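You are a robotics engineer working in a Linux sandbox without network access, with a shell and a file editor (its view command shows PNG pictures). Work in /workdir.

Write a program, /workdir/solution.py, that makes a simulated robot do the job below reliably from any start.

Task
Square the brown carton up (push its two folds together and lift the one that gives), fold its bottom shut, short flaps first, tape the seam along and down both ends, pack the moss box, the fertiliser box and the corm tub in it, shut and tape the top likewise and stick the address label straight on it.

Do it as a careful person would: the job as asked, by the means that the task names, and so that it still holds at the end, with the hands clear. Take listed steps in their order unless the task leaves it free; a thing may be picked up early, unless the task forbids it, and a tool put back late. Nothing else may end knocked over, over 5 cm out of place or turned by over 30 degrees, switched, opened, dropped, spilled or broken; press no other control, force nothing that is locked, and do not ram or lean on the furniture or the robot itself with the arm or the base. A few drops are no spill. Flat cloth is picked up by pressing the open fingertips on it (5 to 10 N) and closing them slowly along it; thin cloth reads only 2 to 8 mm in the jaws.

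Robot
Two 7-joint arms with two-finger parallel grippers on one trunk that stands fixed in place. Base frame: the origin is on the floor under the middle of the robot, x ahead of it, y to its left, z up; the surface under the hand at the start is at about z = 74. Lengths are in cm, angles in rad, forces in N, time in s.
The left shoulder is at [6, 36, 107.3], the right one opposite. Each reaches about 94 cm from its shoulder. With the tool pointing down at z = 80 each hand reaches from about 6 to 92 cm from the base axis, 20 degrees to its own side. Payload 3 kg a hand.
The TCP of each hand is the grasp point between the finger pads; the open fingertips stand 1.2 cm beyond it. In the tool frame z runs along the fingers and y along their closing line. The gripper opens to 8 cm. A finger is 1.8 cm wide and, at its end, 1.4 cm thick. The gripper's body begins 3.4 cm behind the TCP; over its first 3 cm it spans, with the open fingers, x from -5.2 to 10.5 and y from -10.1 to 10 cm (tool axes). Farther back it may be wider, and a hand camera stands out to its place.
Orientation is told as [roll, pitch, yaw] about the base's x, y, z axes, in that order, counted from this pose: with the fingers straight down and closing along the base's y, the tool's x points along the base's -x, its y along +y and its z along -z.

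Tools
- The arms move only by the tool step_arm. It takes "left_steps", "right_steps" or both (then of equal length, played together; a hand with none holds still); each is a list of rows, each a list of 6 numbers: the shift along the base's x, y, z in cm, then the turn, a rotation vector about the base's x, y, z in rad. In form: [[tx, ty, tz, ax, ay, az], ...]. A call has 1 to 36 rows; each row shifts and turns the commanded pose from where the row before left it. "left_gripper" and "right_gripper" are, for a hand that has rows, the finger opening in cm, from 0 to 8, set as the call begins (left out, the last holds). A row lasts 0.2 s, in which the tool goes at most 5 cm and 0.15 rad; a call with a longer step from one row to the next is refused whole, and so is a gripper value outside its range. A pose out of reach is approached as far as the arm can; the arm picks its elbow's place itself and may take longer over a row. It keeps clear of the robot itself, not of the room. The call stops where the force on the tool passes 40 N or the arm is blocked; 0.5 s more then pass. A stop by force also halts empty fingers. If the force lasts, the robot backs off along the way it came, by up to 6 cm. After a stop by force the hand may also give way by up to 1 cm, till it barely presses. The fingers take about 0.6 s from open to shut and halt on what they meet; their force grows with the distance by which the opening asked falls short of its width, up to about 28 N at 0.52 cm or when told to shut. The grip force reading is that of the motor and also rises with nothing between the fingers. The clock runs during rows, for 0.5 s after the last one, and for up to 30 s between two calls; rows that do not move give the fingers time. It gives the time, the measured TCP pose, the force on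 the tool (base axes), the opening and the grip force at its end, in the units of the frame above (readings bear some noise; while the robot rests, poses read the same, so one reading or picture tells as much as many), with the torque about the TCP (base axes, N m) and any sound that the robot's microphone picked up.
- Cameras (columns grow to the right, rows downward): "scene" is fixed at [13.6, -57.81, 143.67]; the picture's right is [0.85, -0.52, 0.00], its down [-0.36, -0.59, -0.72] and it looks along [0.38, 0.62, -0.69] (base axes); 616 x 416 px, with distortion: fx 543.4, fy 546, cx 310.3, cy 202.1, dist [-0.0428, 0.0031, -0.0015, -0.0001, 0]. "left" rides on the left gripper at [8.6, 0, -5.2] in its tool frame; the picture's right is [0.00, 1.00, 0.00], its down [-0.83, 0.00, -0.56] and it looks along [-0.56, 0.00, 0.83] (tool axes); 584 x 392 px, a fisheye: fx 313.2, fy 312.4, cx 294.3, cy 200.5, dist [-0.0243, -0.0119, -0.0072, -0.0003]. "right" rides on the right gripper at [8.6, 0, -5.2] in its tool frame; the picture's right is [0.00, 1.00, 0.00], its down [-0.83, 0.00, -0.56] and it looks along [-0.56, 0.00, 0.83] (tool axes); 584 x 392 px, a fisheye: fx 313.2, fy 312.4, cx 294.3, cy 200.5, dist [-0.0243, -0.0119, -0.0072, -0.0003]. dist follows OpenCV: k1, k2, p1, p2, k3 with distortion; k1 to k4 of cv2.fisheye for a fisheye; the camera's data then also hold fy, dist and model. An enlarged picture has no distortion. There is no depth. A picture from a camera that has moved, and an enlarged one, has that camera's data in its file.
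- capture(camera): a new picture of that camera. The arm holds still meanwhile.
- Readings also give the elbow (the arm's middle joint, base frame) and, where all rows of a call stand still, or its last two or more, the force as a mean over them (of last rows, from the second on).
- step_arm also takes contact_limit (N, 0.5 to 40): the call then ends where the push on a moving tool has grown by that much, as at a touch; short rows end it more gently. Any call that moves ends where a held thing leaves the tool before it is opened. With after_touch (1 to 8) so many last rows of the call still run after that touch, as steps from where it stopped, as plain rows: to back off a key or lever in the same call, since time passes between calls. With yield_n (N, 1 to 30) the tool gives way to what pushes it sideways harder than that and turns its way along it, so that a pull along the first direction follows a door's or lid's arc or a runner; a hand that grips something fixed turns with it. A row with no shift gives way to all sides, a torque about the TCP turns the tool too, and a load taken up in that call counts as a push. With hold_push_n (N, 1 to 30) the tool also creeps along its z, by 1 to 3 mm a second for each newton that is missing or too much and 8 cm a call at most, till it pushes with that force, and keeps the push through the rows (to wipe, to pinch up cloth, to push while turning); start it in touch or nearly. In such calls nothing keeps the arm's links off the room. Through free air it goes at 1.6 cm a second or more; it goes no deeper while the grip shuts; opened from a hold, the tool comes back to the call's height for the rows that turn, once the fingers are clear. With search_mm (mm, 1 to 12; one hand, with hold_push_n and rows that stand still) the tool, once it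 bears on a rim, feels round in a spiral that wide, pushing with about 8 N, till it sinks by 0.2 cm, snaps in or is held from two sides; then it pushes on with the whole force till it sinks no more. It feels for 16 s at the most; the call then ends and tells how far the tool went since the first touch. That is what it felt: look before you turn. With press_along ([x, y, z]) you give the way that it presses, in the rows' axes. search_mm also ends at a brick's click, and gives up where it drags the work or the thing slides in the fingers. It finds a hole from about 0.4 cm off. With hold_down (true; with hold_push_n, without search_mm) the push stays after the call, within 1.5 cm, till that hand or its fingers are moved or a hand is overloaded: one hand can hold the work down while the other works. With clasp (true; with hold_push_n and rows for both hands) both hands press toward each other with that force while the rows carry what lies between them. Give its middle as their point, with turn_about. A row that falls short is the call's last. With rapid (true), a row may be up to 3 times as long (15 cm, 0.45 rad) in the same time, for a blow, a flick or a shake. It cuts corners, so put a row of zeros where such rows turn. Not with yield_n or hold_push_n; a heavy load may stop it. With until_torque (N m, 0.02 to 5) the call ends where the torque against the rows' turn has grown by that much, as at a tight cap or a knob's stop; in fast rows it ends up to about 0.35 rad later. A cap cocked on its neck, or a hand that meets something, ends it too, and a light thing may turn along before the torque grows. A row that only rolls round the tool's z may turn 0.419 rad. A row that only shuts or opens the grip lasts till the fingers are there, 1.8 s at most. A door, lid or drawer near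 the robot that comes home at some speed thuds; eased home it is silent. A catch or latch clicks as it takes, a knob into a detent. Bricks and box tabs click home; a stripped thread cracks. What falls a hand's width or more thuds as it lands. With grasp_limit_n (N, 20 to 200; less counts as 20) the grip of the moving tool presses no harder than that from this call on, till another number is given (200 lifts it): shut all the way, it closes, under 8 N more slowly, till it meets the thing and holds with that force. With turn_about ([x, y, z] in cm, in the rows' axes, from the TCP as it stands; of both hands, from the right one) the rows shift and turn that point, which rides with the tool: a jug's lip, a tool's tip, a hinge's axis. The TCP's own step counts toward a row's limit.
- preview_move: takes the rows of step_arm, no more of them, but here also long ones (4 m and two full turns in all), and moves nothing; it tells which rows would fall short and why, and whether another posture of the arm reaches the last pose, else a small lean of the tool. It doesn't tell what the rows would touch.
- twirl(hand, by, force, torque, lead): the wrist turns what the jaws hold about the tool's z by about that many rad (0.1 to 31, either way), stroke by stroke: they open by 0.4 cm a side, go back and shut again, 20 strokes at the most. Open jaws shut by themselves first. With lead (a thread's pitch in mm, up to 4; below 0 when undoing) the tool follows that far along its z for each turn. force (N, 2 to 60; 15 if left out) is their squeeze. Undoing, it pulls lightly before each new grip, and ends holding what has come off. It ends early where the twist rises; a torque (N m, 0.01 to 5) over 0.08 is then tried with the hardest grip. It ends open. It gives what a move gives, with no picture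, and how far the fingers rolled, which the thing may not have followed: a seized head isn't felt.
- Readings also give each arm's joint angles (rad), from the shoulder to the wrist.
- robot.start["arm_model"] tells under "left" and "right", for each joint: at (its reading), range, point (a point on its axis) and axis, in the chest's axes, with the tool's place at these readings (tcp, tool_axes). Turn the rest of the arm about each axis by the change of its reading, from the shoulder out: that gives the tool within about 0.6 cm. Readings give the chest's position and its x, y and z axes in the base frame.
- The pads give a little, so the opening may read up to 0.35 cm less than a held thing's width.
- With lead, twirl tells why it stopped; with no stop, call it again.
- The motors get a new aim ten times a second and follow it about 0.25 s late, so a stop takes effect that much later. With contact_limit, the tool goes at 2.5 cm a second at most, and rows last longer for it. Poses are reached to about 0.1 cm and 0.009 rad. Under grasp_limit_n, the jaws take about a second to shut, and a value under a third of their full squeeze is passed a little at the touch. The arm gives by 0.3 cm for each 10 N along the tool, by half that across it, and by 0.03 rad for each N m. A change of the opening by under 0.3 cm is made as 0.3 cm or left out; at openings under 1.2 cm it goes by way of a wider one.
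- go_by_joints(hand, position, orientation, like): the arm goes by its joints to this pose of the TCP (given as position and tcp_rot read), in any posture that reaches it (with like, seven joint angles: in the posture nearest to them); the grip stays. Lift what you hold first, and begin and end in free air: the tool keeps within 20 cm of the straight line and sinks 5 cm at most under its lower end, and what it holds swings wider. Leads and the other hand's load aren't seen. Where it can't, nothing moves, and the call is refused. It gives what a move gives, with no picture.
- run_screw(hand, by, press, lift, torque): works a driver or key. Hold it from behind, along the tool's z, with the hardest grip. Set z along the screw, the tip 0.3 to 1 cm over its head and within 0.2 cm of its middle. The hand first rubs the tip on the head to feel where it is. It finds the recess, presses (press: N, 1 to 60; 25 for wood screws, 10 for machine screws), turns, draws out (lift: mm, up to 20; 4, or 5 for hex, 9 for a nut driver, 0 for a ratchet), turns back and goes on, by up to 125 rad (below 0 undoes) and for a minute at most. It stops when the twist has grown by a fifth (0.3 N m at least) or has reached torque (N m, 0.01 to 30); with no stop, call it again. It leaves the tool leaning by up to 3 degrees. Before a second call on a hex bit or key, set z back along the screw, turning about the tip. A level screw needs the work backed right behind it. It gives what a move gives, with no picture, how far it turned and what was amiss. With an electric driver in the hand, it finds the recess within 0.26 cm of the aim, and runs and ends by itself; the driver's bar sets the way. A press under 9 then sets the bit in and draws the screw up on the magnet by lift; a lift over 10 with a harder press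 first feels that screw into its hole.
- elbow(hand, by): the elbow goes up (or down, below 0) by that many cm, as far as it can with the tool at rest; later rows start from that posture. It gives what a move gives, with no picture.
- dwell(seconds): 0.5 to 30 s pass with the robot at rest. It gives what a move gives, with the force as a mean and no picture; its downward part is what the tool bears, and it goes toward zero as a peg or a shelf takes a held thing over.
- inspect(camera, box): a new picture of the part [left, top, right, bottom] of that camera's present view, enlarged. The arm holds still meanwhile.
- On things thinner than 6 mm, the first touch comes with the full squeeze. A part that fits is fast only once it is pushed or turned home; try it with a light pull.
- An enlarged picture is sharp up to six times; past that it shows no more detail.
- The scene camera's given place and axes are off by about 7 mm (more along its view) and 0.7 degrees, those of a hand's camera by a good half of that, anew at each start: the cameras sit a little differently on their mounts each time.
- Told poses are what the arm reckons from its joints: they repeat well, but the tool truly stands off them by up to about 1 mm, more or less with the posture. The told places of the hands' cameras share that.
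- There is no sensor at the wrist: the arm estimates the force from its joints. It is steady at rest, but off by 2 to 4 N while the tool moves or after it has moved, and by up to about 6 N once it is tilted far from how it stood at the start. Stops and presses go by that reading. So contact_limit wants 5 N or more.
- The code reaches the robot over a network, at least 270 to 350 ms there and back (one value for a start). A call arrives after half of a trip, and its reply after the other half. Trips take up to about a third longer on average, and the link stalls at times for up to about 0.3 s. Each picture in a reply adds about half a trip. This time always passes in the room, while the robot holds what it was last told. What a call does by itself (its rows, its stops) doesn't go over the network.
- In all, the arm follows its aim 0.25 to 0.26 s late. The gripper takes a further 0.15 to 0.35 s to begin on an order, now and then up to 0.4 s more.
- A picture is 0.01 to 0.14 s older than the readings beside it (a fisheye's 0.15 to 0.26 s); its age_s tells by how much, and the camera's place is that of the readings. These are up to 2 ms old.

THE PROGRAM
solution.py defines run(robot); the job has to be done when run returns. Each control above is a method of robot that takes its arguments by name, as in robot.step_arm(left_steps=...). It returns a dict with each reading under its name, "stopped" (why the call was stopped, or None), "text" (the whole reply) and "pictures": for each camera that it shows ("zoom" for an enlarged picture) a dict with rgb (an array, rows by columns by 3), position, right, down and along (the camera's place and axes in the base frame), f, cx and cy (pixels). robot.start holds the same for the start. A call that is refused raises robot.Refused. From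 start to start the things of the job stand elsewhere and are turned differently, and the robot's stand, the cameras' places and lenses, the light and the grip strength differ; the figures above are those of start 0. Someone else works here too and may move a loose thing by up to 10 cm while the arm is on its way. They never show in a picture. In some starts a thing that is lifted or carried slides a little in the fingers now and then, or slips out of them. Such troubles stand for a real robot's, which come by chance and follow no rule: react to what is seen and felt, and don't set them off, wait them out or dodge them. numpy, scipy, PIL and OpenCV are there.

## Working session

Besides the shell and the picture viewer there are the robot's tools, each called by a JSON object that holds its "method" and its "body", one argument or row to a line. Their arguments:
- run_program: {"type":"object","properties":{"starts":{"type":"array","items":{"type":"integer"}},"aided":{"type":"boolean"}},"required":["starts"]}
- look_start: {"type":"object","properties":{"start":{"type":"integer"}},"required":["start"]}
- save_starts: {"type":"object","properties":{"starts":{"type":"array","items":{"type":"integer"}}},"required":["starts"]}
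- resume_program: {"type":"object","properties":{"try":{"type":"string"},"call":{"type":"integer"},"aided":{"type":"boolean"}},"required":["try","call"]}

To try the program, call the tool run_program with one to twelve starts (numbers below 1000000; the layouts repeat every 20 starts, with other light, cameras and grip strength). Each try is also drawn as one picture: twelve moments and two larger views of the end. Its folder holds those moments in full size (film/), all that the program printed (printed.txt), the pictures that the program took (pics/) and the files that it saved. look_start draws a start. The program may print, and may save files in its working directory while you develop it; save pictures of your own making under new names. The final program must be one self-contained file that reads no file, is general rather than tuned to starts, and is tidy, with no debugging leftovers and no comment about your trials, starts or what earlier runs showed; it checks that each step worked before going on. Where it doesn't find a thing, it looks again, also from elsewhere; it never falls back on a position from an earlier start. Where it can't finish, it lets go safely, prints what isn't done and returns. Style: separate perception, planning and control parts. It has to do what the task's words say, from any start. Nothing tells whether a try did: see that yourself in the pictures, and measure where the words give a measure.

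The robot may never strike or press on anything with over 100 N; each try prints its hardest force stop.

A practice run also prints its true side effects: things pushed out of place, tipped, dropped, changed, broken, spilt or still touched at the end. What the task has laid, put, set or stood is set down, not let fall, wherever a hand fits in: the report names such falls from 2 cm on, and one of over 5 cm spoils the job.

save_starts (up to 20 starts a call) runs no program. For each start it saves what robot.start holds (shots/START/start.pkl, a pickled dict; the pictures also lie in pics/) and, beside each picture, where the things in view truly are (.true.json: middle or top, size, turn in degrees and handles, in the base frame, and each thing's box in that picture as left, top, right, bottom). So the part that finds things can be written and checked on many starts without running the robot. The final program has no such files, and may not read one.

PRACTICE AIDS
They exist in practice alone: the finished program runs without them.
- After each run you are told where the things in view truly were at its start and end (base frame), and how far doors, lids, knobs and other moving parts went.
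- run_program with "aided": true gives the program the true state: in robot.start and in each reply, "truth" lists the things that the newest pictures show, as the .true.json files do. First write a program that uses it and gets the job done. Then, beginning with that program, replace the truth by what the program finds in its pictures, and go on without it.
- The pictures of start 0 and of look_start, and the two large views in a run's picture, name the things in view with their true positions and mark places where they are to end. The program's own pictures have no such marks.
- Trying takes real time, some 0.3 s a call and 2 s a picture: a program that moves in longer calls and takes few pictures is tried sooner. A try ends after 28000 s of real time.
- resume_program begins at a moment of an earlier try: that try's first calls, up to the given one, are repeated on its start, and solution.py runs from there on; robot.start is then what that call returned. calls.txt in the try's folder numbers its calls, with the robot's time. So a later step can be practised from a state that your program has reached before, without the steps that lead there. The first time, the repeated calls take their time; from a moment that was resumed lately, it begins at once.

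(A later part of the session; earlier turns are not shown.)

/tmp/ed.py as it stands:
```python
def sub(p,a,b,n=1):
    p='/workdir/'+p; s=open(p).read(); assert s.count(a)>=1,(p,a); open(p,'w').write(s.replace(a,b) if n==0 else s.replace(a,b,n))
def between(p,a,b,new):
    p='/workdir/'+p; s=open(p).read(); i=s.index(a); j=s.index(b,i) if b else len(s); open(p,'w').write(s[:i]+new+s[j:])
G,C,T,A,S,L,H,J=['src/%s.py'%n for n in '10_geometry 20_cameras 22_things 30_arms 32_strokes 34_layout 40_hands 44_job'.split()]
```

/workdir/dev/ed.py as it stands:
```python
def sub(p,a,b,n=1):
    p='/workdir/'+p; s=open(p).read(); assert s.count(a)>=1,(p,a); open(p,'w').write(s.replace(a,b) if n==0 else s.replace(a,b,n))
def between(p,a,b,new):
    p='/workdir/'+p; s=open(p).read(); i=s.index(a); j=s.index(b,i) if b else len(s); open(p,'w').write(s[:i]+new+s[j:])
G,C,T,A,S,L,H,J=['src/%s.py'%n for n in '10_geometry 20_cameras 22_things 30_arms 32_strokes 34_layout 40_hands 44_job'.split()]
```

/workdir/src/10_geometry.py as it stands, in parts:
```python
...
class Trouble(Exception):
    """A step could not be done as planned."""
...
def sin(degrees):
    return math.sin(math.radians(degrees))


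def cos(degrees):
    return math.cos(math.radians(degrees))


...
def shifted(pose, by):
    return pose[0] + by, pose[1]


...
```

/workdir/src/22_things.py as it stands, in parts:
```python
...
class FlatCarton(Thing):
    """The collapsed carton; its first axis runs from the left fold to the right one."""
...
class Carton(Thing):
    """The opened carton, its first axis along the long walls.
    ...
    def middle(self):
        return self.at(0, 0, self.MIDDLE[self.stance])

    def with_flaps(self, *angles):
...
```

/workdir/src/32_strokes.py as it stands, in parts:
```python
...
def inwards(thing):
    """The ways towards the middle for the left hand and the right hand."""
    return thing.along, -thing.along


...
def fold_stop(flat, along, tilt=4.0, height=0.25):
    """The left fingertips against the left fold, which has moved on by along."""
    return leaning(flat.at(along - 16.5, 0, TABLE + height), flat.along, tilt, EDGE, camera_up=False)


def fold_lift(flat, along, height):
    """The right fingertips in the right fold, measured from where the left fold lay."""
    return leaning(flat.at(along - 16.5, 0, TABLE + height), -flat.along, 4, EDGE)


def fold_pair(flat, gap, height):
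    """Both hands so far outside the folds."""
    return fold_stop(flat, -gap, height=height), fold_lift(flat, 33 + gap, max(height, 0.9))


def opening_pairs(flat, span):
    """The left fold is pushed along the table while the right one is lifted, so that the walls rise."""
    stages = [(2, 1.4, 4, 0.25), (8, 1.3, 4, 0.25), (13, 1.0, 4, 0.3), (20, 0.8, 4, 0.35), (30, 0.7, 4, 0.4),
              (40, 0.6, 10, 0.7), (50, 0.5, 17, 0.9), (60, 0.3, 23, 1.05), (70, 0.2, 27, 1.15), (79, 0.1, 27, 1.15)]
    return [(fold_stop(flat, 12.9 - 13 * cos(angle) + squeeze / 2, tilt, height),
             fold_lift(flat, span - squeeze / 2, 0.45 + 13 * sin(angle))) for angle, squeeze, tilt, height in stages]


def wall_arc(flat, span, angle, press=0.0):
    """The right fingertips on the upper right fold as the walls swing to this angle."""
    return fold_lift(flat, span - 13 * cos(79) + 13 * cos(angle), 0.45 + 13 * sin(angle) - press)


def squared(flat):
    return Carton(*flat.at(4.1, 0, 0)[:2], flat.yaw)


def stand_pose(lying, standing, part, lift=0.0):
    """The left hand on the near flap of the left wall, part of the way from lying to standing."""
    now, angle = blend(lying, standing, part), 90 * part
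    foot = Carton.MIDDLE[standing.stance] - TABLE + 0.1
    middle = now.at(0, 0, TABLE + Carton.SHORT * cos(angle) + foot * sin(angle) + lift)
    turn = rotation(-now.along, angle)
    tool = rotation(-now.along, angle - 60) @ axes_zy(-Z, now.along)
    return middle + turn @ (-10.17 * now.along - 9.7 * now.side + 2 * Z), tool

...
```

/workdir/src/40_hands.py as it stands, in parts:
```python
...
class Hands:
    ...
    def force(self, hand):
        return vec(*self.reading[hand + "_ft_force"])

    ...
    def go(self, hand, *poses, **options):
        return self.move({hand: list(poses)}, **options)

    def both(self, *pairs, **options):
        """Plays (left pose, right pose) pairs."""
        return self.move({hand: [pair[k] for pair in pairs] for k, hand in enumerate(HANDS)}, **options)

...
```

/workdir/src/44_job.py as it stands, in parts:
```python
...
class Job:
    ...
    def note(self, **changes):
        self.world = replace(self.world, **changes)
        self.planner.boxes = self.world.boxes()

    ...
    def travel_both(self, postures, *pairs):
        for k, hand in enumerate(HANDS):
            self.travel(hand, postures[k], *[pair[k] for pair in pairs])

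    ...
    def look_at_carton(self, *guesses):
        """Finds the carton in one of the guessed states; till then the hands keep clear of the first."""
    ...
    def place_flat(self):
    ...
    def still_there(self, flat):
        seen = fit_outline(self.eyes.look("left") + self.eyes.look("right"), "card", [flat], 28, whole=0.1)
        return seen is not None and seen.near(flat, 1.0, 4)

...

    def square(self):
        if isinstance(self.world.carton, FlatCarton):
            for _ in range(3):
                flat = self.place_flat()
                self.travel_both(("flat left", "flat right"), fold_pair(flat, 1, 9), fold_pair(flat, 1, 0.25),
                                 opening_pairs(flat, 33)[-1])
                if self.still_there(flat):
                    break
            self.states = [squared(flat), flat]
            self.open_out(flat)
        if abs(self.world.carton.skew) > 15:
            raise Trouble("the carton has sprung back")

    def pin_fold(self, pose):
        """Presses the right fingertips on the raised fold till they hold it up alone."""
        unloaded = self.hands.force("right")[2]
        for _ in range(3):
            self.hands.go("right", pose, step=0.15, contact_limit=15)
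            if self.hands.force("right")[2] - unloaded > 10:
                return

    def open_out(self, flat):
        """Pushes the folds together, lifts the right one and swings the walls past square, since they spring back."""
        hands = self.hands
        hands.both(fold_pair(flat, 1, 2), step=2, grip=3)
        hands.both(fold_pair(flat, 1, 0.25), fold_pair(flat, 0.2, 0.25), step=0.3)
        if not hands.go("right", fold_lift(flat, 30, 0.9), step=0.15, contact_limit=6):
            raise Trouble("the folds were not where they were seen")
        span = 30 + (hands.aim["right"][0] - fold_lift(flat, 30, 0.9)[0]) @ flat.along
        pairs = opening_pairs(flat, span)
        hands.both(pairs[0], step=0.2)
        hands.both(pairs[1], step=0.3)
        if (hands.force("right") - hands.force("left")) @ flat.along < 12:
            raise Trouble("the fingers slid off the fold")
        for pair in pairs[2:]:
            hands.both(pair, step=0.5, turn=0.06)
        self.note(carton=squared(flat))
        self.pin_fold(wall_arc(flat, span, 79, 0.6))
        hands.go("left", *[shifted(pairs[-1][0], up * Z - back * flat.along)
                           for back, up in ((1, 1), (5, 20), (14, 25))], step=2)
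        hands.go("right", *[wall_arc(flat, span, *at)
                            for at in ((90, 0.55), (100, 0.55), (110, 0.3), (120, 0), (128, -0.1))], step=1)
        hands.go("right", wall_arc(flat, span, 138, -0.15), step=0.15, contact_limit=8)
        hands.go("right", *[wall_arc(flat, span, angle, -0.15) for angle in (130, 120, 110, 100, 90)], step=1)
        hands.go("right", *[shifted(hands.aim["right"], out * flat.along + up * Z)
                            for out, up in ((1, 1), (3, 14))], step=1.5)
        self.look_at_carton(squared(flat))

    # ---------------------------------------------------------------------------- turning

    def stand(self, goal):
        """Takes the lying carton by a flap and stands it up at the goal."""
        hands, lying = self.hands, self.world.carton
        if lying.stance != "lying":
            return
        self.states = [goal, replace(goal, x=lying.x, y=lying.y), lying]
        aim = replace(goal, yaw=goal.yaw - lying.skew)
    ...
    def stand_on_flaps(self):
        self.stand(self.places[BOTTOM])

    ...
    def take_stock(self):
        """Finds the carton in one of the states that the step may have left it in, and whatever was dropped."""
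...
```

```bash
cd /workdir && python3 - <<'EOF'
exec(open('/workdir/dev/ed.py').read())
s=open(J).read()
a=s.index("    def square(self):"); b=s.index("    # ---------------------------------------------------------------------------- turning")
new='''    def square(self):
        if isinstance(self.world.carton, FlatCarton):
            for _ in range(3):
                flat = self.place_flat()
                self.travel_both(("flat left", "flat right"), fold_pair(flat, 1, 9), fold_pair(flat, 1, 0.25),
                                 opening_pairs(flat, 33)[-1])
                if self.still_there(flat):
                    break
            self.states = [squared(flat), sprung(flat), flat]
            self.open_out(flat)
        elif self.world.carton.skew > 15:
            self.open_again(self.world.carton)
        if abs(self.world.carton.skew) > 15:
            raise Trouble("the carton has sprung back")

    def open_out(self, flat):
        """Pushes the folds together and lifts the right one."""
        hands = self.hands
        hands.both(fold_pair(flat, 1, 2), step=2, grip=3)
        hands.both(fold_pair(flat, 1, 0.25), fold_pair(flat, 0.2, 0.25), step=0.3)
        if not hands.go("right", fold_lift(flat, 30, 0.9), step=0.15, contact_limit=6):
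            raise Trouble("the folds were not where they were seen")
        span = 30 + (hands.aim["right"][0] - fold_lift(flat, 30, 0.9)[0]) @ flat.along
        pairs = opening_pairs(flat, span)
        hands.both(pairs[0], step=0.2)
        hands.both(pairs[1], step=0.3)
        if (hands.force("right") - hands.force("left")) @ flat.along < 12:
            raise Trouble("the fingers slid off the fold")
        for pair in pairs[2:]:
            hands.both(pair, step=0.5, turn=0.06)
        self.overbend(flat, span)

    def open_again(self, carton):
        """Raises the walls of a carton that has sprung back, while its lowest wall stays where it is."""
        flat, span = unopened(carton), 33.2
        pairs = reopening_pairs(flat, span, 90 - carton.skew)
        apart = [[shifted(pose, up * Z - 1.5 * inward) for pose, inward in zip(pairs[0], inwards(flat))]
                 for up in (9, 0)]
        self.travel_both(("flat left", "flat right"), *apart, pairs[-1])
        self.hands.both(apart[1], step=1, grip=3)
        self.hands.both(*pairs, step=0.5, turn=0.06)
        self.states = [squared(flat), sprung(flat)]
        self.overbend(flat, span)

    def pin_fold(self, flat, span):
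        """Presses the right fingertips on the raised fold till they hold it up alone."""
        unloaded = self.hands.force("right")[2]
        for press in (0.3, 0.45, 0.6, 0.75):
            with suppress(Trouble):
                self.hands.go("right", wall_arc(flat, span, 79, press), step=0.15)
            if self.hands.force("right")[2] - unloaded > 13:
                return

    def overbend(self, flat, span):
        """Swings the raised walls well past square, since they spring back."""
        hands = self.hands
        self.note(carton=squared(flat))
        self.pin_fold(flat, span)
        hands.go("left", *[shifted(hands.aim["left"], up * Z - back * flat.along)
                           for back, up in ((1, 1), (5, 20), (14, 25))], step=2)
        hands.go("right", *[wall_arc(flat, span, *at)
                            for at in ((90, 0.55), (100, 0.55), (110, 0.3), (120, 0), (128, -0.1))], step=1)
        hands.go("right", wall_arc(flat, span, 138, -0.15), step=0.15, contact_limit=8)
        hands.go("right", *[wall_arc(flat, span, angle, -0.15) for angle in (130, 120, 110, 100, 90)], step=1)
        hands.go("right", *[shifted(hands.aim["right"], out * flat.along + up * Z)
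                            for out, up in ((1, 1), (3, 14))], step=1.5)
        self.look_at_carton(squared(flat), sprung(flat))

'''
open(J,'w').write(s[:a]+new+s[b:])
s=open(S).read()
a=s.index("def opening_pairs(flat, span):"); b=s.index("def wall_arc(")
new='''# The walls' angle, how far the folds are squeezed, and the left fingertips' tilt and height.
OPENING = [(2, 1.4, 4, 0.25), (8, 1.3, 4, 0.25), (13, 1.0, 4, 0.3), (20, 0.8, 4, 0.35), (30, 0.7, 4, 0.4),
           (40, 0.6, 10, 0.7), (50, 0.5, 17, 0.9), (60, 0.3, 23, 1.05), (70, 0.2, 27, 1.15), (79, 0.1, 27, 1.15)]


def opening_pairs(flat, span):
    """The left fold is pushed along the table while the right one is lifted, so that the walls rise."""
    return [(fold_stop(flat, 12.9 - 13 * cos(angle) + squeeze / 2, tilt, height),
             fold_lift(flat, span - squeeze / 2, 0.45 + 13 * sin(angle))) for angle, squeeze, tilt, height in OPENING]


def reopening_pairs(flat, span, start):
    """The same from an angle on, but with the left fold at rest where it ends up."""
    first = sum(angle < start for angle, *_ in OPENING[1:])
    return [[shifted(pose, 13 * (cos(angle) - cos(79)) * flat.along) for pose in pair]
            for pair, (angle, *_) in zip(opening_pairs(flat, span), OPENING)][first:]


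'''
s=s[:a]+new+s[b:]
s=s.replace('''    return Carton(*flat.at(4.1, 0, 0)[:2], flat.yaw)
''','''    return Carton(*flat.at(4.1, 0, 0)[:2], flat.yaw)


def sprung(flat, skew=55.0):
    return Carton(*flat.at(4.1 + 6.5 * sin(skew), 0, 0)[:2], flat.yaw, skew=skew)


def unopened(carton):
    """The flat carton from which the lying one would have been opened."""
    return FlatCarton(*carton.at(-4.1 - 6.5 * sin(carton.skew), 0, 0)[:2], carton.yaw)
''')
open(S,'w').write(s)
sub(T,'''        return self.at(0, 0, self.MIDDLE[self.stance])
''','''        sag = 6.5 * (1 - cos(self.skew)) if self.stance == "lying" else 0.0
        return self.at(0, 0, self.MIDDLE[self.stance] - sag)
''')
EOF
grep -n "def find_carton" -A9 src/22_things.py; tail -3 runs/113_start202/calls.txt; ls runs/113_start202/*.pkl
cat > /tmp/e1.py <<'EOF'
def exp(job):
    flat=FlatCarton(42.0,-14.6,-86.5)
    flat=unopened(Carton(41.8,-20.2,-86.5,skew=52))
    job.states=[squared(flat),sprung(flat),flat]
    job.take_stock()
    job.square()
    job.stand_on_flaps()
EOF
STRICT=1 EXP=/tmp/e1.py ./build 6 113_start202 2
```

```text
353:def find_carton(views, guesses):
354-    """The carton in one of the guessed states, where it is guessed or else at a patch of card nearby."""
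355-    found = fit_outline(views, "card", guesses, 27)
356-    for x, y in [] if found or not views else colour_spots(views, "card", TABLE + 6, 12, guesses[0].values(), 16.0, 1):
357-        found = fit_outline(views, "card", [replace(guess, x=x, y=y, yaw=guess.yaw + turn)
358-                                            for guess in guesses for turn in (-25, 0, 25)], 27)
359-    return found
360-
361-
362-def find_label(views, guess):
96 209.3 s go_by_joints
97 211.0 s go_by_joints
98 212.7 s go_by_joints
runs/113_start202/data.pkl
runs/113_start202/state1.pkl
runs/113_start202/state2.pkl
smoke ok
call 34
```

{"method": "resume_program", "body": {
  "try": "113_start202",
  "call": 98,
  "aided": true
}}

```text
start 202: the program ran to its end; ended at 880 s after 310 calls; force stops 0; side effects: none; picture: runs/114_start202/film.png
truly, at the start (base frame, cm): brown carton middle [36.2, -9.4, 74.2], turned -55.0 degrees; moss box middle [33.6, 20.3, 76.0], turned 119.0 degrees; brown carton inside top [32.9, -11.6, 80.8], turned -55.0 degrees; fertiliser box middle [39.5, 9.3, 75.5], turned -134.0 degrees; corm tub middle [29.9, 9.4, 76.6], turned -114.0 degrees; address label middle [49.5, 16.5, 81.5], turned -100.0 degrees; brown carton back top flap middle [50.0, -15.5, 75.0], turned to 0.0 degrees (shut 90.0, open 0.0); brown carton back wall middle [43.6, -20.0, 75.0], turned to 178.0 degrees (shut 90.0, open 0.0); label feeder middle [53.5, 15.8, 77.7], turned -100.0 degrees; carton leaflet middle [76.4, -2.9, 87.3], turned -95.0 degrees; green tape gun middle [44.8, -42.8, 76.9], turned -15.0 degrees; brown carton back bottom flap middle [37.1, -24.5, 75.0], turned to 0.0 degrees (shut 90.0, open 0.0); brown carton front top flap middle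 [42.6, -4.9, 74.2], turned to 0.0 degrees (shut 90.0, open 0.0); brown carton left top flap middle [40.3, -2.2, 74.8], turned to 0.0 degrees (shut 90.0, open 0.0); brown carton left wall middle [34.2, -6.5, 74.8], turned to 2.0 degrees (shut 90.0, open 0.0); brown carton front bottom flap middle [29.7, -13.9, 74.2], turned to 0.0 degrees (shut 90.0, open 0.0)
truly, at the end (base frame, cm): brown carton middle [40.9, -0.8, 74.2], turned -85.0 degrees; moss box middle [33.6, 20.3, 76.0], turned 119.0 degrees; brown carton inside top [36.9, -1.1, 80.8], turned -85.0 degrees; fertiliser box middle [38.8, 15.4, 75.5], turned -150.0 degrees; corm tub middle [29.6, 10.8, 76.6], turned -120.0 degrees; address label middle [49.4, 17.4, 81.5], turned -104.0 degrees; square post middle [58.3, -59.5, 83.2], turned -90.0 degrees; square post middle [51.7, -59.5, 83.2], turned -90.0 degrees; post holder middle [55.0, -59.5, 75.4], turned -90.0 degrees; seedling pot middle [43.0, -59.5, 78.0], turned -170.0 degrees; green tape gun middle [44.8, -42.8, 76.9], turned -15.0 degrees; lamp leaflet middle [73.9, -79.0, 87.3], turned -90.0 degrees; seedling pot middle [34.5, -59.5, 78.0], turned 170.0 degrees; label feeder middle [53.3, 16.5, 77.7], turned -104.0 degrees; lamp bar middle [55.5, -79.0, 74.7], turned -90.0 degrees; brown carton left wall middle [40.5, 4.2, 78.5], turned to 38.1 degrees (shut 90.0, open 0.0)
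truly, parts that move: brown carton back top flap turns from 90 (shut) to 0 (open) degrees: 0 at the start, 0 to 0 on the way, 0 at the end; brown carton back wall turns from 90 (shut) to 0 (open) degrees: 178 at the start, 95.2 to 178 on the way, 141.9 at the end; brown carton back bottom flap turns from 90 (shut) to 0 (open) degrees: 0 at the start, 0 to 0 on the way, 0 at the end; brown carton front top flap turns from 90 (shut) to 0 (open) degrees: 0 at the start, 0 to 0.1 on the way, 0.1 at the end; brown carton left top flap turns from 90 (shut) to 0 (open) degrees: 0 at the start, 0 to 0 on the way, 0 at the end; brown carton left wall turns from 90 (shut) to 0 (open) degrees: 2 at the start, 2 to 84.8 on the way, 38.1 at the end; brown carton front bottom flap turns from 90 (shut) to 0 (open) degrees: 0 at the start, 0 to 0.2 on the way, 0.1 at the end; brown carton left bottom flap turns from 90 (shut) to 0 (open) degrees: 0 at the start, 0 to 0.2 on the way, 0.2 at the end
```

```bash
cd /workdir && grep -E "open_again|pin_fold|overbend|PRINT|FIT Carton" runs/114_start202/log.txt | head -22 | cut -c1-150
```

```text
  FIT Carton  (42.3 -20.0 -85.6 48.2 2.6 1.5 5.6 3.4) v4 ERR -0.18 0.06 -0.1 | z78.3 w38 T0,0,0,0 B0,0,0,0
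  #50 step open_again:249 L(41.0 -2.7 75.7) F(-3 2 0) o3.12 R(43.6 -37.4 83.9) F(-0 0 0) o3.00
  #51 step open_again:250 L(41.1 -3.7 75.8) F(-0 1 0) o3.12 R(43.0 -28.6 88.3) F(-0 0 -1) o3.00
  #52 step pin_fold:259 R(43.0 -28.6 88.1) F(-0 1 -1) o3.00
  #53 step pin_fold:259 R(42.9 -28.7 87.9) F(-0 0 -1) o3.00
  #54 step pin_fold:259 R(42.9 -28.7 87.8) F(-0 0 -1) o3.00
  #55 step pin_fold:259 R(42.9 -28.7 87.6) F(-1 0 -0) o3.00
  #56 step overbend:268 L(39.9 10.2 100.8) F(-1 1 -2) o3.12
  #57 step overbend:270 R(42.1 -18.2 86.0) F(-0 -1 1) o3.00
  #58 step overbend:272 R(42.0 -16.6 84.4) F(0 -1 -0) o3.00
  #59 step overbend:273 R(42.8 -26.2 88.8) F(-1 1 -0) o3.00
  #60 step overbend:274 R(43.0 -29.3 102.8) F(0 1 -2) o3.00
  FIT Carton  (42.3 -20.7 -86.2 51.5 1.5 3.0 4.1 3.0) v4 ERR -0.11 0.04 -0.8 | z78.2 w36 T0,0,0,0 B0,0,0,0
PRINT Trouble while trying to exp: the carton has sprung back.
  FIT Carton  (42.3 -20.6 -85.9 51.0 3.4 6.4 7.1 4.5) v4 ERR -0.17 -0.02 -0.4 | z78.2 w36 T0,0,0,0 B0,0,0,0
  FIT Carton  (42.2 -20.6 -85.9 51.0 4.5 7.5 8.2 4.5) v4 ERR -0.22 -0.05 -0.4 | z78.2 w36 T0,0,0,0 B0,0,0,0
  #104 step open_again:249 L(41.0 -3.4 75.5) F(-2 1 0) o3.12 R(43.6 -39.0 82.0) F(-0 0 1) o3.00
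  #105 step open_again:250 L(41.1 -4.1 75.8) F(-2 5 1) o3.12 R(42.9 -29.0 88.4) F(0 -4 0) o3.00
  #106 step pin_fold:259 R(42.8 -29.1 88.1) F(-0 -3 1) o3.00
  #107 step pin_fold:259 R(42.8 -29.1 87.9) F(-0 -3 1) o3.00
  #108 step pin_fold:259 R(42.8 -29.1 87.8) F(-0 -4 2) o3.00
  #109 step pin_fold:259 R(42.8 -29.1 87.7) F(-1 -4 4) o3.00
```

```bash
cd /workdir && ls src bak | head -60 && wc -l src/* && diff -r bak/src_104 src | head -300
```

```text
bak:
final_096.py
final_104.py
src_0314
src_080
src_085
src_091
src_095
src_096
src_104

src:
10_geometry.py
20_cameras.py
22_things.py
30_arms.py
32_strokes.py
34_layout.py
40_hands.py
44_job.py
   149 src/10_geometry.py
   182 src/20_cameras.py
   479 src/22_things.py
   252 src/30_arms.py
   287 src/32_strokes.py
   364 src/34_layout.py
   173 src/40_hands.py
   779 src/44_job.py
  2665 total
diff -r bak/src_104/22_things.py src/22_things.py
177c177,178
<         return self.at(0, 0, self.MIDDLE[self.stance])
---
>         sag = 6.5 * (1 - cos(self.skew)) if self.stance == "lying" else 0.0
>         return self.at(0, 0, self.MIDDLE[self.stance] - sag)
diff -r bak/src_104/32_strokes.py src/32_strokes.py
69a70,74
> # The walls' angle, how far the folds are squeezed, and the left fingertips' tilt and height.
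> OPENING = [(2, 1.4, 4, 0.25), (8, 1.3, 4, 0.25), (13, 1.0, 4, 0.3), (20, 0.8, 4, 0.35), (30, 0.7, 4, 0.4),
>            (40, 0.6, 10, 0.7), (50, 0.5, 17, 0.9), (60, 0.3, 23, 1.05), (70, 0.2, 27, 1.15), (79, 0.1, 27, 1.15)]
> 
> 
72,73d76
<     stages = [(2, 1.4, 4, 0.25), (8, 1.3, 4, 0.25), (13, 1.0, 4, 0.3), (20, 0.8, 4, 0.35), (30, 0.7, 4, 0.4),
<               (40, 0.6, 10, 0.7), (50, 0.5, 17, 0.9), (60, 0.3, 23, 1.05), (70, 0.2, 27, 1.15), (79, 0.1, 27, 1.15)]
75c78,85
<              fold_lift(flat, span - squeeze / 2, 0.45 + 13 * sin(angle))) for angle, squeeze, tilt, height in stages]
---
>              fold_lift(flat, span - squeeze / 2, 0.45 + 13 * sin(angle))) for angle, squeeze, tilt, height in OPENING]
> 
> 
> def reopening_pairs(flat, span, start):
>     """The same from an angle on, but with the left fold at rest where it ends up."""
>     first = sum(angle < start for angle, *_ in OPENING[1:])
>     return [[shifted(pose, 13 * (cos(angle) - cos(79)) * flat.along) for pose in pair]
>             for pair, (angle, *_) in zip(opening_pairs(flat, span), OPENING)][first:]
84a95,103
> 
> 
> def sprung(flat, skew=55.0):
>     return Carton(*flat.at(4.1 + 6.5 * sin(skew), 0, 0)[:2], flat.yaw, skew=skew)
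> 
> 
> def unopened(carton):
>     """The flat carton from which the lying one would have been opened."""
>     return FlatCarton(*carton.at(-4.1 - 6.5 * sin(carton.skew), 0, 0)[:2], carton.yaw)
diff -r bak/src_104/44_job.py src/44_job.py
218c218
<             self.states = [squared(flat), flat]
---
>             self.states = [squared(flat), sprung(flat), flat]
219a220,221
>         elif self.world.carton.skew > 15:
>             self.open_again(self.world.carton)
224c226
<         """Pushes the folds together, lifts the right one and swings the walls past square, since they spring back."""
---
>         """Pushes the folds together and lifts the right one."""
237a240,265
>         self.overbend(flat, span)
> 
>     def open_again(self, carton):
>         """Raises the walls of a carton that has sprung back, while its lowest wall stays where it is."""
>         flat, span = unopened(carton), 33.2
>         pairs = reopening_pairs(flat, span, 90 - carton.skew)
>         apart = [[shifted(pose, up * Z - 1.5 * inward) for pose, inward in zip(pairs[0], inwards(flat))]
>                  for up in (9, 0)]
>         self.travel_both(("flat left", "flat right"), *apart, pairs[-1])
>         self.hands.both(apart[1], step=1, grip=3)
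>         self.hands.both(*pairs, step=0.5, turn=0.06)
>         self.states = [squared(flat), sprung(flat)]
>         self.overbend(flat, span)
> 
>     def pin_fold(self, flat, span):
>         """Presses the right fingertips on the raised fold till they hold it up alone."""
>         unloaded = self.hands.force("right")[2]
>         for press in (0.3, 0.45, 0.6, 0.75):
>             with suppress(Trouble):
>                 self.hands.go("right", wall_arc(flat, span, 79, press), step=0.15)
>             if self.hands.force("right")[2] - unloaded > 13:
>                 return
> 
>     def overbend(self, flat, span):
>         """Swings the raised walls well past square, since they spring back."""
>         hands = self.hands
239,240c267,268
<         hands.go("right", wall_arc(flat, span, 79, 0.6), step=0.2)
<         hands.go("left", *[shifted(pairs[-1][0], up * Z - back * flat.along)
---
>         self.pin_fold(flat, span)
>         hands.go("left", *[shifted(hands.aim["left"], up * Z - back * flat.along)
248c276
<         self.look_at_carton(squared(flat))
---
>         self.look_at_carton(squared(flat), sprung(flat))
```

```bash
cd /workdir && sed -n 1,330p src/44_job.py
```

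```text
# ======================================================================================
# Control: the job
# ======================================================================================

UNKNOWN_BENCH = [upright_box(60, -10, 0, 80, 200, 17), upright_box(98, -10, 0, 50, 200, 27)]


class Job:
    """The steps of the job. Each looks before it acts, checks its result and raises Trouble if that is wrong."""

    def __init__(self, robot):
        self.hands = Hands(robot)
        self.planner = self.hands.planner
        self.eyes = Eyes(self.hands)
        self.world = None
        self.places, self.heights = {}, {}
        self.surveys = 0
        self.views = []
        self.states = []
        self.held = self.lost = self.gun_home = None
        self.gun_longer = 0.0

    def note(self, **changes):
        self.world = replace(self.world, **changes)
        self.planner.boxes = self.world.boxes()

    def travel(self, hand, posture, *poses):
        self.hands.travel(hand, list(poses), POSTURE[posture])

    def travel_both(self, postures, *pairs):
        for k, hand in enumerate(HANDS):
            self.travel(hand, postures[k], *[pair[k] for pair in pairs])

    def park(self, *hands):
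        for hand in hands:
            self.hands.park(hand, self.world.carton.y)

    # ---------------------------------------------------------------------------- looking

    def survey(self):
        self.planner.boxes = UNKNOWN_BENCH
        offset = 4 * self.surveys * heading(140 * self.surveys)
        self.surveys += 1
        self.world = find_world(self.eyes.survey(offset))
        self.note()

    def views_round(self, target, facing, azimuths, elevation=58, distance=38):
        """Views of the target by both hands, from so many degrees to either side of the way it is faced."""
        views = []
        self.park("right")
        for hand, sign in (("left", -1), ("right", 1)):
            views += self.eyes.look(hand, *[viewpoint(target, facing + sign * azimuth, elevation, distance)
                                            for azimuth in azimuths])
            self.park(hand)
        for view in views:
            view.hide([box.widened().corners() for box in self.world.gun.boxes()])
        return views

    def look_at_flat(self):
        flat = self.world.carton
        for azimuths, distance in (((35,), 42), ((10, 70), 48)):
            views = self.views_round(flat.at(0, 0, TABLE), 0, azimuths, 62, distance)
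            seen = fit_outline(views, "card", [flat], 28) or find_flat_carton(views)
            if seen:
                self.note(carton=seen)
                return seen
        raise Trouble("the flat carton was not found")

    def look_at_carton(self, *guesses):
        """Finds the carton in one of the guessed states; till then the hands keep clear of the first."""
        self.note(carton=guesses[0])
        for azimuths, distance in (((95, 35), 38), ((70, 10), 45)):
            self.views = self.views_round(guesses[0].middle, guesses[0].yaw + 90, azimuths, distance=distance)
            seen = find_carton(self.views, guesses)
            if seen:
                self.note(carton=seen)
                return seen
        raise Trouble("the carton was not found as it should be")

    # ---------------------------------------------------------------------------- the goods

    def views_of(self, article, *viewpoints):
        views = self.eyes.look("left", *viewpoints)
        for view in views:
            view.hide(self.world.screens(article.top))
        return views

    def look_for_article(self, last):
        """Looks where the article was, then ever farther round that place; more views then tell how it rests."""
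        for offset, azimuth in ((0 * X, -20), (0 * X, -90), (-8 * X + 8 * Y, 20),
                                (8 * X - 8 * Y, -40), (-10 * X - 10 * Y, 0)):
            views = self.views_of(last, viewpoint(last.at(0, 0, TABLE) + offset, azimuth, 62, 40))
            seen = views and find_article(views, last.name, True, near=last.values(), within=25.0,
                                          bench=self.world.bench)
            if seen:
                views += self.views_of(last, *[viewpoint(seen.at(0, 0, TABLE), side, 55, 32) for side in (50, -80)])
                seen = find_article(views, last.name, True, near=seen.values(), within=5.0) or seen
                self.note(goods=self.world.having(seen).goods)
                return
        raise Trouble("the %s was not found" % last.name)

    def reach_for(self, grips):
        """Brings the left hand to 9 cm short of the first of the grips that it can reach."""
        for grip in grips[:12]:
            with suppress(NoWay):
                self.travel("left", "overhead", backed(grip.pose, 9), grip.pose)
                return grip
        raise Trouble("no grip can be reached")

    def close_in(self, name, pitches):
        """Lowers the open jaws round an article, by another grip if the hand lands on something."""
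        hands, failed, hidden = self.hands, [], False
        for _ in range(8):
            article = self.world.goods[name]
            ranked = rank_grips(article, self.world.lacking(article).boxes(), pitches)
            grip = self.reach_for([grip for _, grip in ranked if not any(map(grip.resembles, failed))])
            seen = fit_outline(self.views_of(article), GOODS[name][0], [article], 9, PRINTED) or hidden and article
            if not seen:
                self.look_for_article(article)
                hidden = self.world.goods[name].near(article, 1.0, 360)
                continue
            self.note(goods=self.world.having(seen).goods)
            if seen.near(article, 1.0, 8):
                turn = yawed(seen.yaw - article.yaw)
                grip.pose = seen.at(0, 0, 0) + turn @ (grip.pose[0] - article.at(0, 0, 0)), turn @ grip.pose[1]
                hands.go("left", backed(grip.pose, 4), step=2, grip=grip.opening)
                if not hands.go("left", grip.pose, step=0.5, contact_limit=9):
                    return seen, grip
                hands.go("left", backed(grip.pose, 9), step=1.5)
                failed.append(grip)
        raise Trouble("the jaws could not be set round the %s" % name)

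    def take(self, name, pitches=PITCHES):
        """Picks an article up with the left hand; gives it and the grip."""
        hands = self.hands
        self.park("right")
        article, grip = self.close_in(name, pitches)
        hands.grip("left", 0, grasp_limit_n=20)
        if abs(hands.opening("left") - grip.width) > 0.6:
            hands.grip("left", grip.opening)
            self.lost = article
            raise Trouble("the %s is not in the jaws" % name)
        self.note(goods=self.world.lacking(article).goods)
        self.held, self.planner.load["left"] = (article, grip), grip.load(article)
        hands.go("left", backed(grip.pose, 2), step=0.7)
        hands.go("left", backed(grip.pose, 9), step=2.5)
        return article, grip

    def let_go_of(self, grip):
        if self.hands.opening("left") < grip.width - 0.6:
            raise Trouble("the load has left the jaws")
        self.hands.grip("left", min(8.0, grip.width + 1.2))
        self.held, self.planner.load["left"] = None, NO_LOAD

    def set_down(self, article, grip):
        """Puts the held article on the table as given."""
        ranked = rank_grips(article, self.world.boxes(), (grip.pitch,))
        pose = self.reach_for([option for _, option in ranked if option.width == grip.width]).pose
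        self.hands.go("left", backed(pose, 1.5), step=2)
        self.hands.go("left", backed(pose, 0.05), step=0.3, contact_limit=8)
        self.let_go_of(grip)
        self.note(goods=self.world.having(article).goods)
        self.hands.go("left", backed(pose, 9), step=2)

    # ---------------------------------------------------------------------------- squaring

    def lay_out(self):
        """Chooses the places to work in and clears them."""
        self.planner.boxes = self.world.fixed_boxes()
        for stage in (BOTTOM, TURNING, TOP):
            self.places[stage] = choose_work_place(self.planner, self.world, stage)
        track = choose_squaring_track(self.planner, self.world)
        self.places[SQUARING] = FlatCarton(*track[-1])
        self.note()
        occupied = np.vstack([*at_places(DRAG_BALLS, track)]
                             + [stage.occupied(place) for stage, place in self.places.items()])
        for spot in clearing_moves(self.planner, self.world, occupied, replace(self.places[TOP], flaps=(SPREAD, SHUT))):
            self.set_down(spot, self.take(spot.name)[1])

    def place_flat(self):
        goal = self.places[SQUARING]
        for _ in range(3):
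            flat = self.look_at_flat()
            if flat.near(goal, 1.5, 5):
                return flat
            self.slide([FlatCarton(*place) for place in drag_track(self.world, goal.values())[0]])
        raise Trouble("the flat carton could not be slid into place")

    def still_there(self, flat):
        seen = fit_outline(self.eyes.look("left") + self.eyes.look("right"), "card", [flat], 28, whole=0.1)
        return seen is not None and seen.near(flat, 1.0, 4)

    def slide(self, track):
        hands = self.hands
        self.travel_both(("slide left", "slide right"),
                         drag_pair(track[0], 9), drag_pair(track[0], 0), drag_pair(track[-1], 0))
        if not self.still_there(track[0]):
            return
        hands.both(drag_pair(track[0], 1.5), step=2, grip=5)
        hands.both(drag_pair(track[0], 0.6), step=0.3)
        unloaded = [hands.force(hand)[2] for hand in HANDS]
        hands.both(drag_pair(track[0], -0.15), step=0.15)
        lifts = [np.clip((hands.force(hand)[2] - zero - 10) / 33, -0.3, 0.3) for hand, zero in zip(HANDS, unloaded)]
        pressed = [[shifted(pose, lift * Z) for pose, lift in zip(drag_pair(flat, -0.15), lifts)] for flat in track]
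        hands.both(pressed[0], pressed[0], step=0.15)
        hands.both(*pressed[1:], step=1.0, turn=0.05)
        hands.both(drag_pair(track[-1], 9), step=2)
        self.note(carton=track[-1])

    def square(self):
        if isinstance(self.world.carton, FlatCarton):
            for _ in range(3):
                flat = self.place_flat()
                self.travel_both(("flat left", "flat right"), fold_pair(flat, 1, 9), fold_pair(flat, 1, 0.25),
                                 opening_pairs(flat, 33)[-1])
                if self.still_there(flat):
                    break
            self.states = [squared(flat), sprung(flat), flat]
            self.open_out(flat)
        elif self.world.carton.skew > 15:
            self.open_again(self.world.carton)
        if abs(self.world.carton.skew) > 15:
            raise Trouble("the carton has sprung back")

    def open_out(self, flat):
        """Pushes the folds together and lifts the right one."""
        hands = self.hands
        hands.both(fold_pair(flat, 1, 2), step=2, grip=3)
        hands.both(fold_pair(flat, 1, 0.25), fold_pair(flat, 0.2, 0.25), step=0.3)
        if not hands.go("right", fold_lift(flat, 30, 0.9), step=0.15, contact_limit=6):
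            raise Trouble("the folds were not where they were seen")
        span = 30 + (hands.aim["right"][0] - fold_lift(flat, 30, 0.9)[0]) @ flat.along
        pairs = opening_pairs(flat, span)
        hands.both(pairs[0], step=0.2)
        hands.both(pairs[1], step=0.3)
        if (hands.force("right") - hands.force("left")) @ flat.along < 12:
            raise Trouble("the fingers slid off the fold")
        for pair in pairs[2:]:
            hands.both(pair, step=0.5, turn=0.06)
        self.overbend(flat, span)

    def open_again(self, carton):
        """Raises the walls of a carton that has sprung back, while its lowest wall stays where it is."""
        flat, span = unopened(carton), 33.2
        pairs = reopening_pairs(flat, span, 90 - carton.skew)
        apart = [[shifted(pose, up * Z - 1.5 * inward) for pose, inward in zip(pairs[0], inwards(flat))]
                 for up in (9, 0)]
        self.travel_both(("flat left", "flat right"), *apart, pairs[-1])
        self.hands.both(apart[1], step=1, grip=3)
        self.hands.both(*pairs, step=0.5, turn=0.06)
        self.states = [squared(flat), sprung(flat)]
        self.overbend(flat, span)

    def pin_fold(self, flat, span):
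        """Presses the right fingertips on the raised fold till they hold it up alone."""
        unloaded = self.hands.force("right")[2]
        for press in (0.3, 0.45, 0.6, 0.75):
            with suppress(Trouble):
                self.hands.go("right", wall_arc(flat, span, 79, press), step=0.15)
            if self.hands.force("right")[2] - unloaded > 13:
                return

    def overbend(self, flat, span):
        """Swings the raised walls well past square, since they spring back."""
        hands = self.hands
        self.note(carton=squared(flat))
        self.pin_fold(flat, span)
        hands.go("left", *[shifted(hands.aim["left"], up * Z - back * flat.along)
                           for back, up in ((1, 1), (5, 20), (14, 25))], step=2)
        hands.go("right", *[wall_arc(flat, span, *at)
                            for at in ((90, 0.55), (100, 0.55), (110, 0.3), (120, 0), (128, -0.1))], step=1)
        hands.go("right", wall_arc(flat, span, 138, -0.15), step=0.15, contact_limit=8)
        hands.go("right", *[wall_arc(flat, span, angle, -0.15) for angle in (130, 120, 110, 100, 90)], step=1)
        hands.go("right", *[shifted(hands.aim["right"], out * flat.along + up * Z)
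                            for out, up in ((1, 1), (3, 14))], step=1.5)
        self.look_at_carton(squared(flat), sprung(flat))

    # ---------------------------------------------------------------------------- turning

    def stand(self, goal):
        """Takes the lying carton by a flap and stands it up at the goal."""
        hands, lying = self.hands, self.world.carton
        if lying.stance != "lying":
            return
        self.states = [goal, replace(goal, x=lying.x, y=lying.y), lying]
        aim = replace(goal, yaw=goal.yaw - lying.skew)
        grip, way = stand_pose(lying, aim, 0), [stand_pose(lying, aim, k / 9, min(3, k)) for k in range(1, 10)]
        self.travel("left", "stand up", shifted(backed(grip, 6), 8 * Z), grip, *way[2::3])
        hands.go("left", backed(grip, 6), backed(grip, 3), step=2, grip=3)
        if hands.go("left", grip, step=0.5, contact_limit=9):
            raise Trouble("the fingers met the flap's edge")
        hands.grip("left", 0, grasp_limit_n=200)
        hands.go("left", *way, step=1.5, turn=0.08)
        hands.go("left", stand_pose(aim, aim, 1, 0.6), step=1)
        hands.go("left", stand_pose(aim, aim, 1, 0.05), step=0.2)
        hands.grip("left", 3)
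        hands.go("left", backed(hands.aim["left"], 4), step=1.5)
        with suppress(Trouble):
            hands.go("left", backed(hands.aim["left"], 6), step=2)
        if self.look_at_carton(*self.states).stance == "lying":
            raise Trouble("the carton does not stand")

    def carton_in_place(self):
        """The standing carton, after both hands have taken it back to its place if it had strayed too far."""
        hands, carton = self.hands, self.world.carton
        if carton.stance == "lying":
            raise Trouble("the carton has fallen over")
        stage = TOP if carton.stance == "upright" else BOTTOM
        goal = self.places[stage]
        goal = replace(carton, x=goal.x, y=goal.y, yaw=goal.yaw)
        if carton.near(goal, 0.8, 3) or not worth_moving(self.planner, self.world, stage, goal):
            return carton
        self.states = [goal, carton]
        self.travel_both(("end left", "end right"),
                         carry_pair(carton, 13.5, 9), carry_pair(carton, 10), carry_pair(goal, 10))
        hands.both(carry_pair(carton, 12.5), step=2, grip=5)
        hands.both(carry_pair(carton, 11), step=1)
        hands.both(carry_pair(carton, 9.85), carry_pair(carton, 9.85, 1.2), step=0.2)
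        hands.both(*[carry_pair(blend(carton, goal, k / 4), 9.85, 1.2) for k in range(1, 5)], step=0.7, turn=0.05)
        hands.both(carry_pair(goal, 9.85), carry_pair(goal, 11), step=0.2)
        hands.both(carry_pair(goal, 12.5), carry_pair(goal, 13.5, 9), step=2)
        return self.look_at_carton(*self.states)

    def stand_on_flaps(self):
        self.stand(self.places[BOTTOM])

    def lay_down(self):
        """Clasps the carton by its short walls and tips it away from the robot."""
        if self.world.carton.stance == "lying":
            return
```

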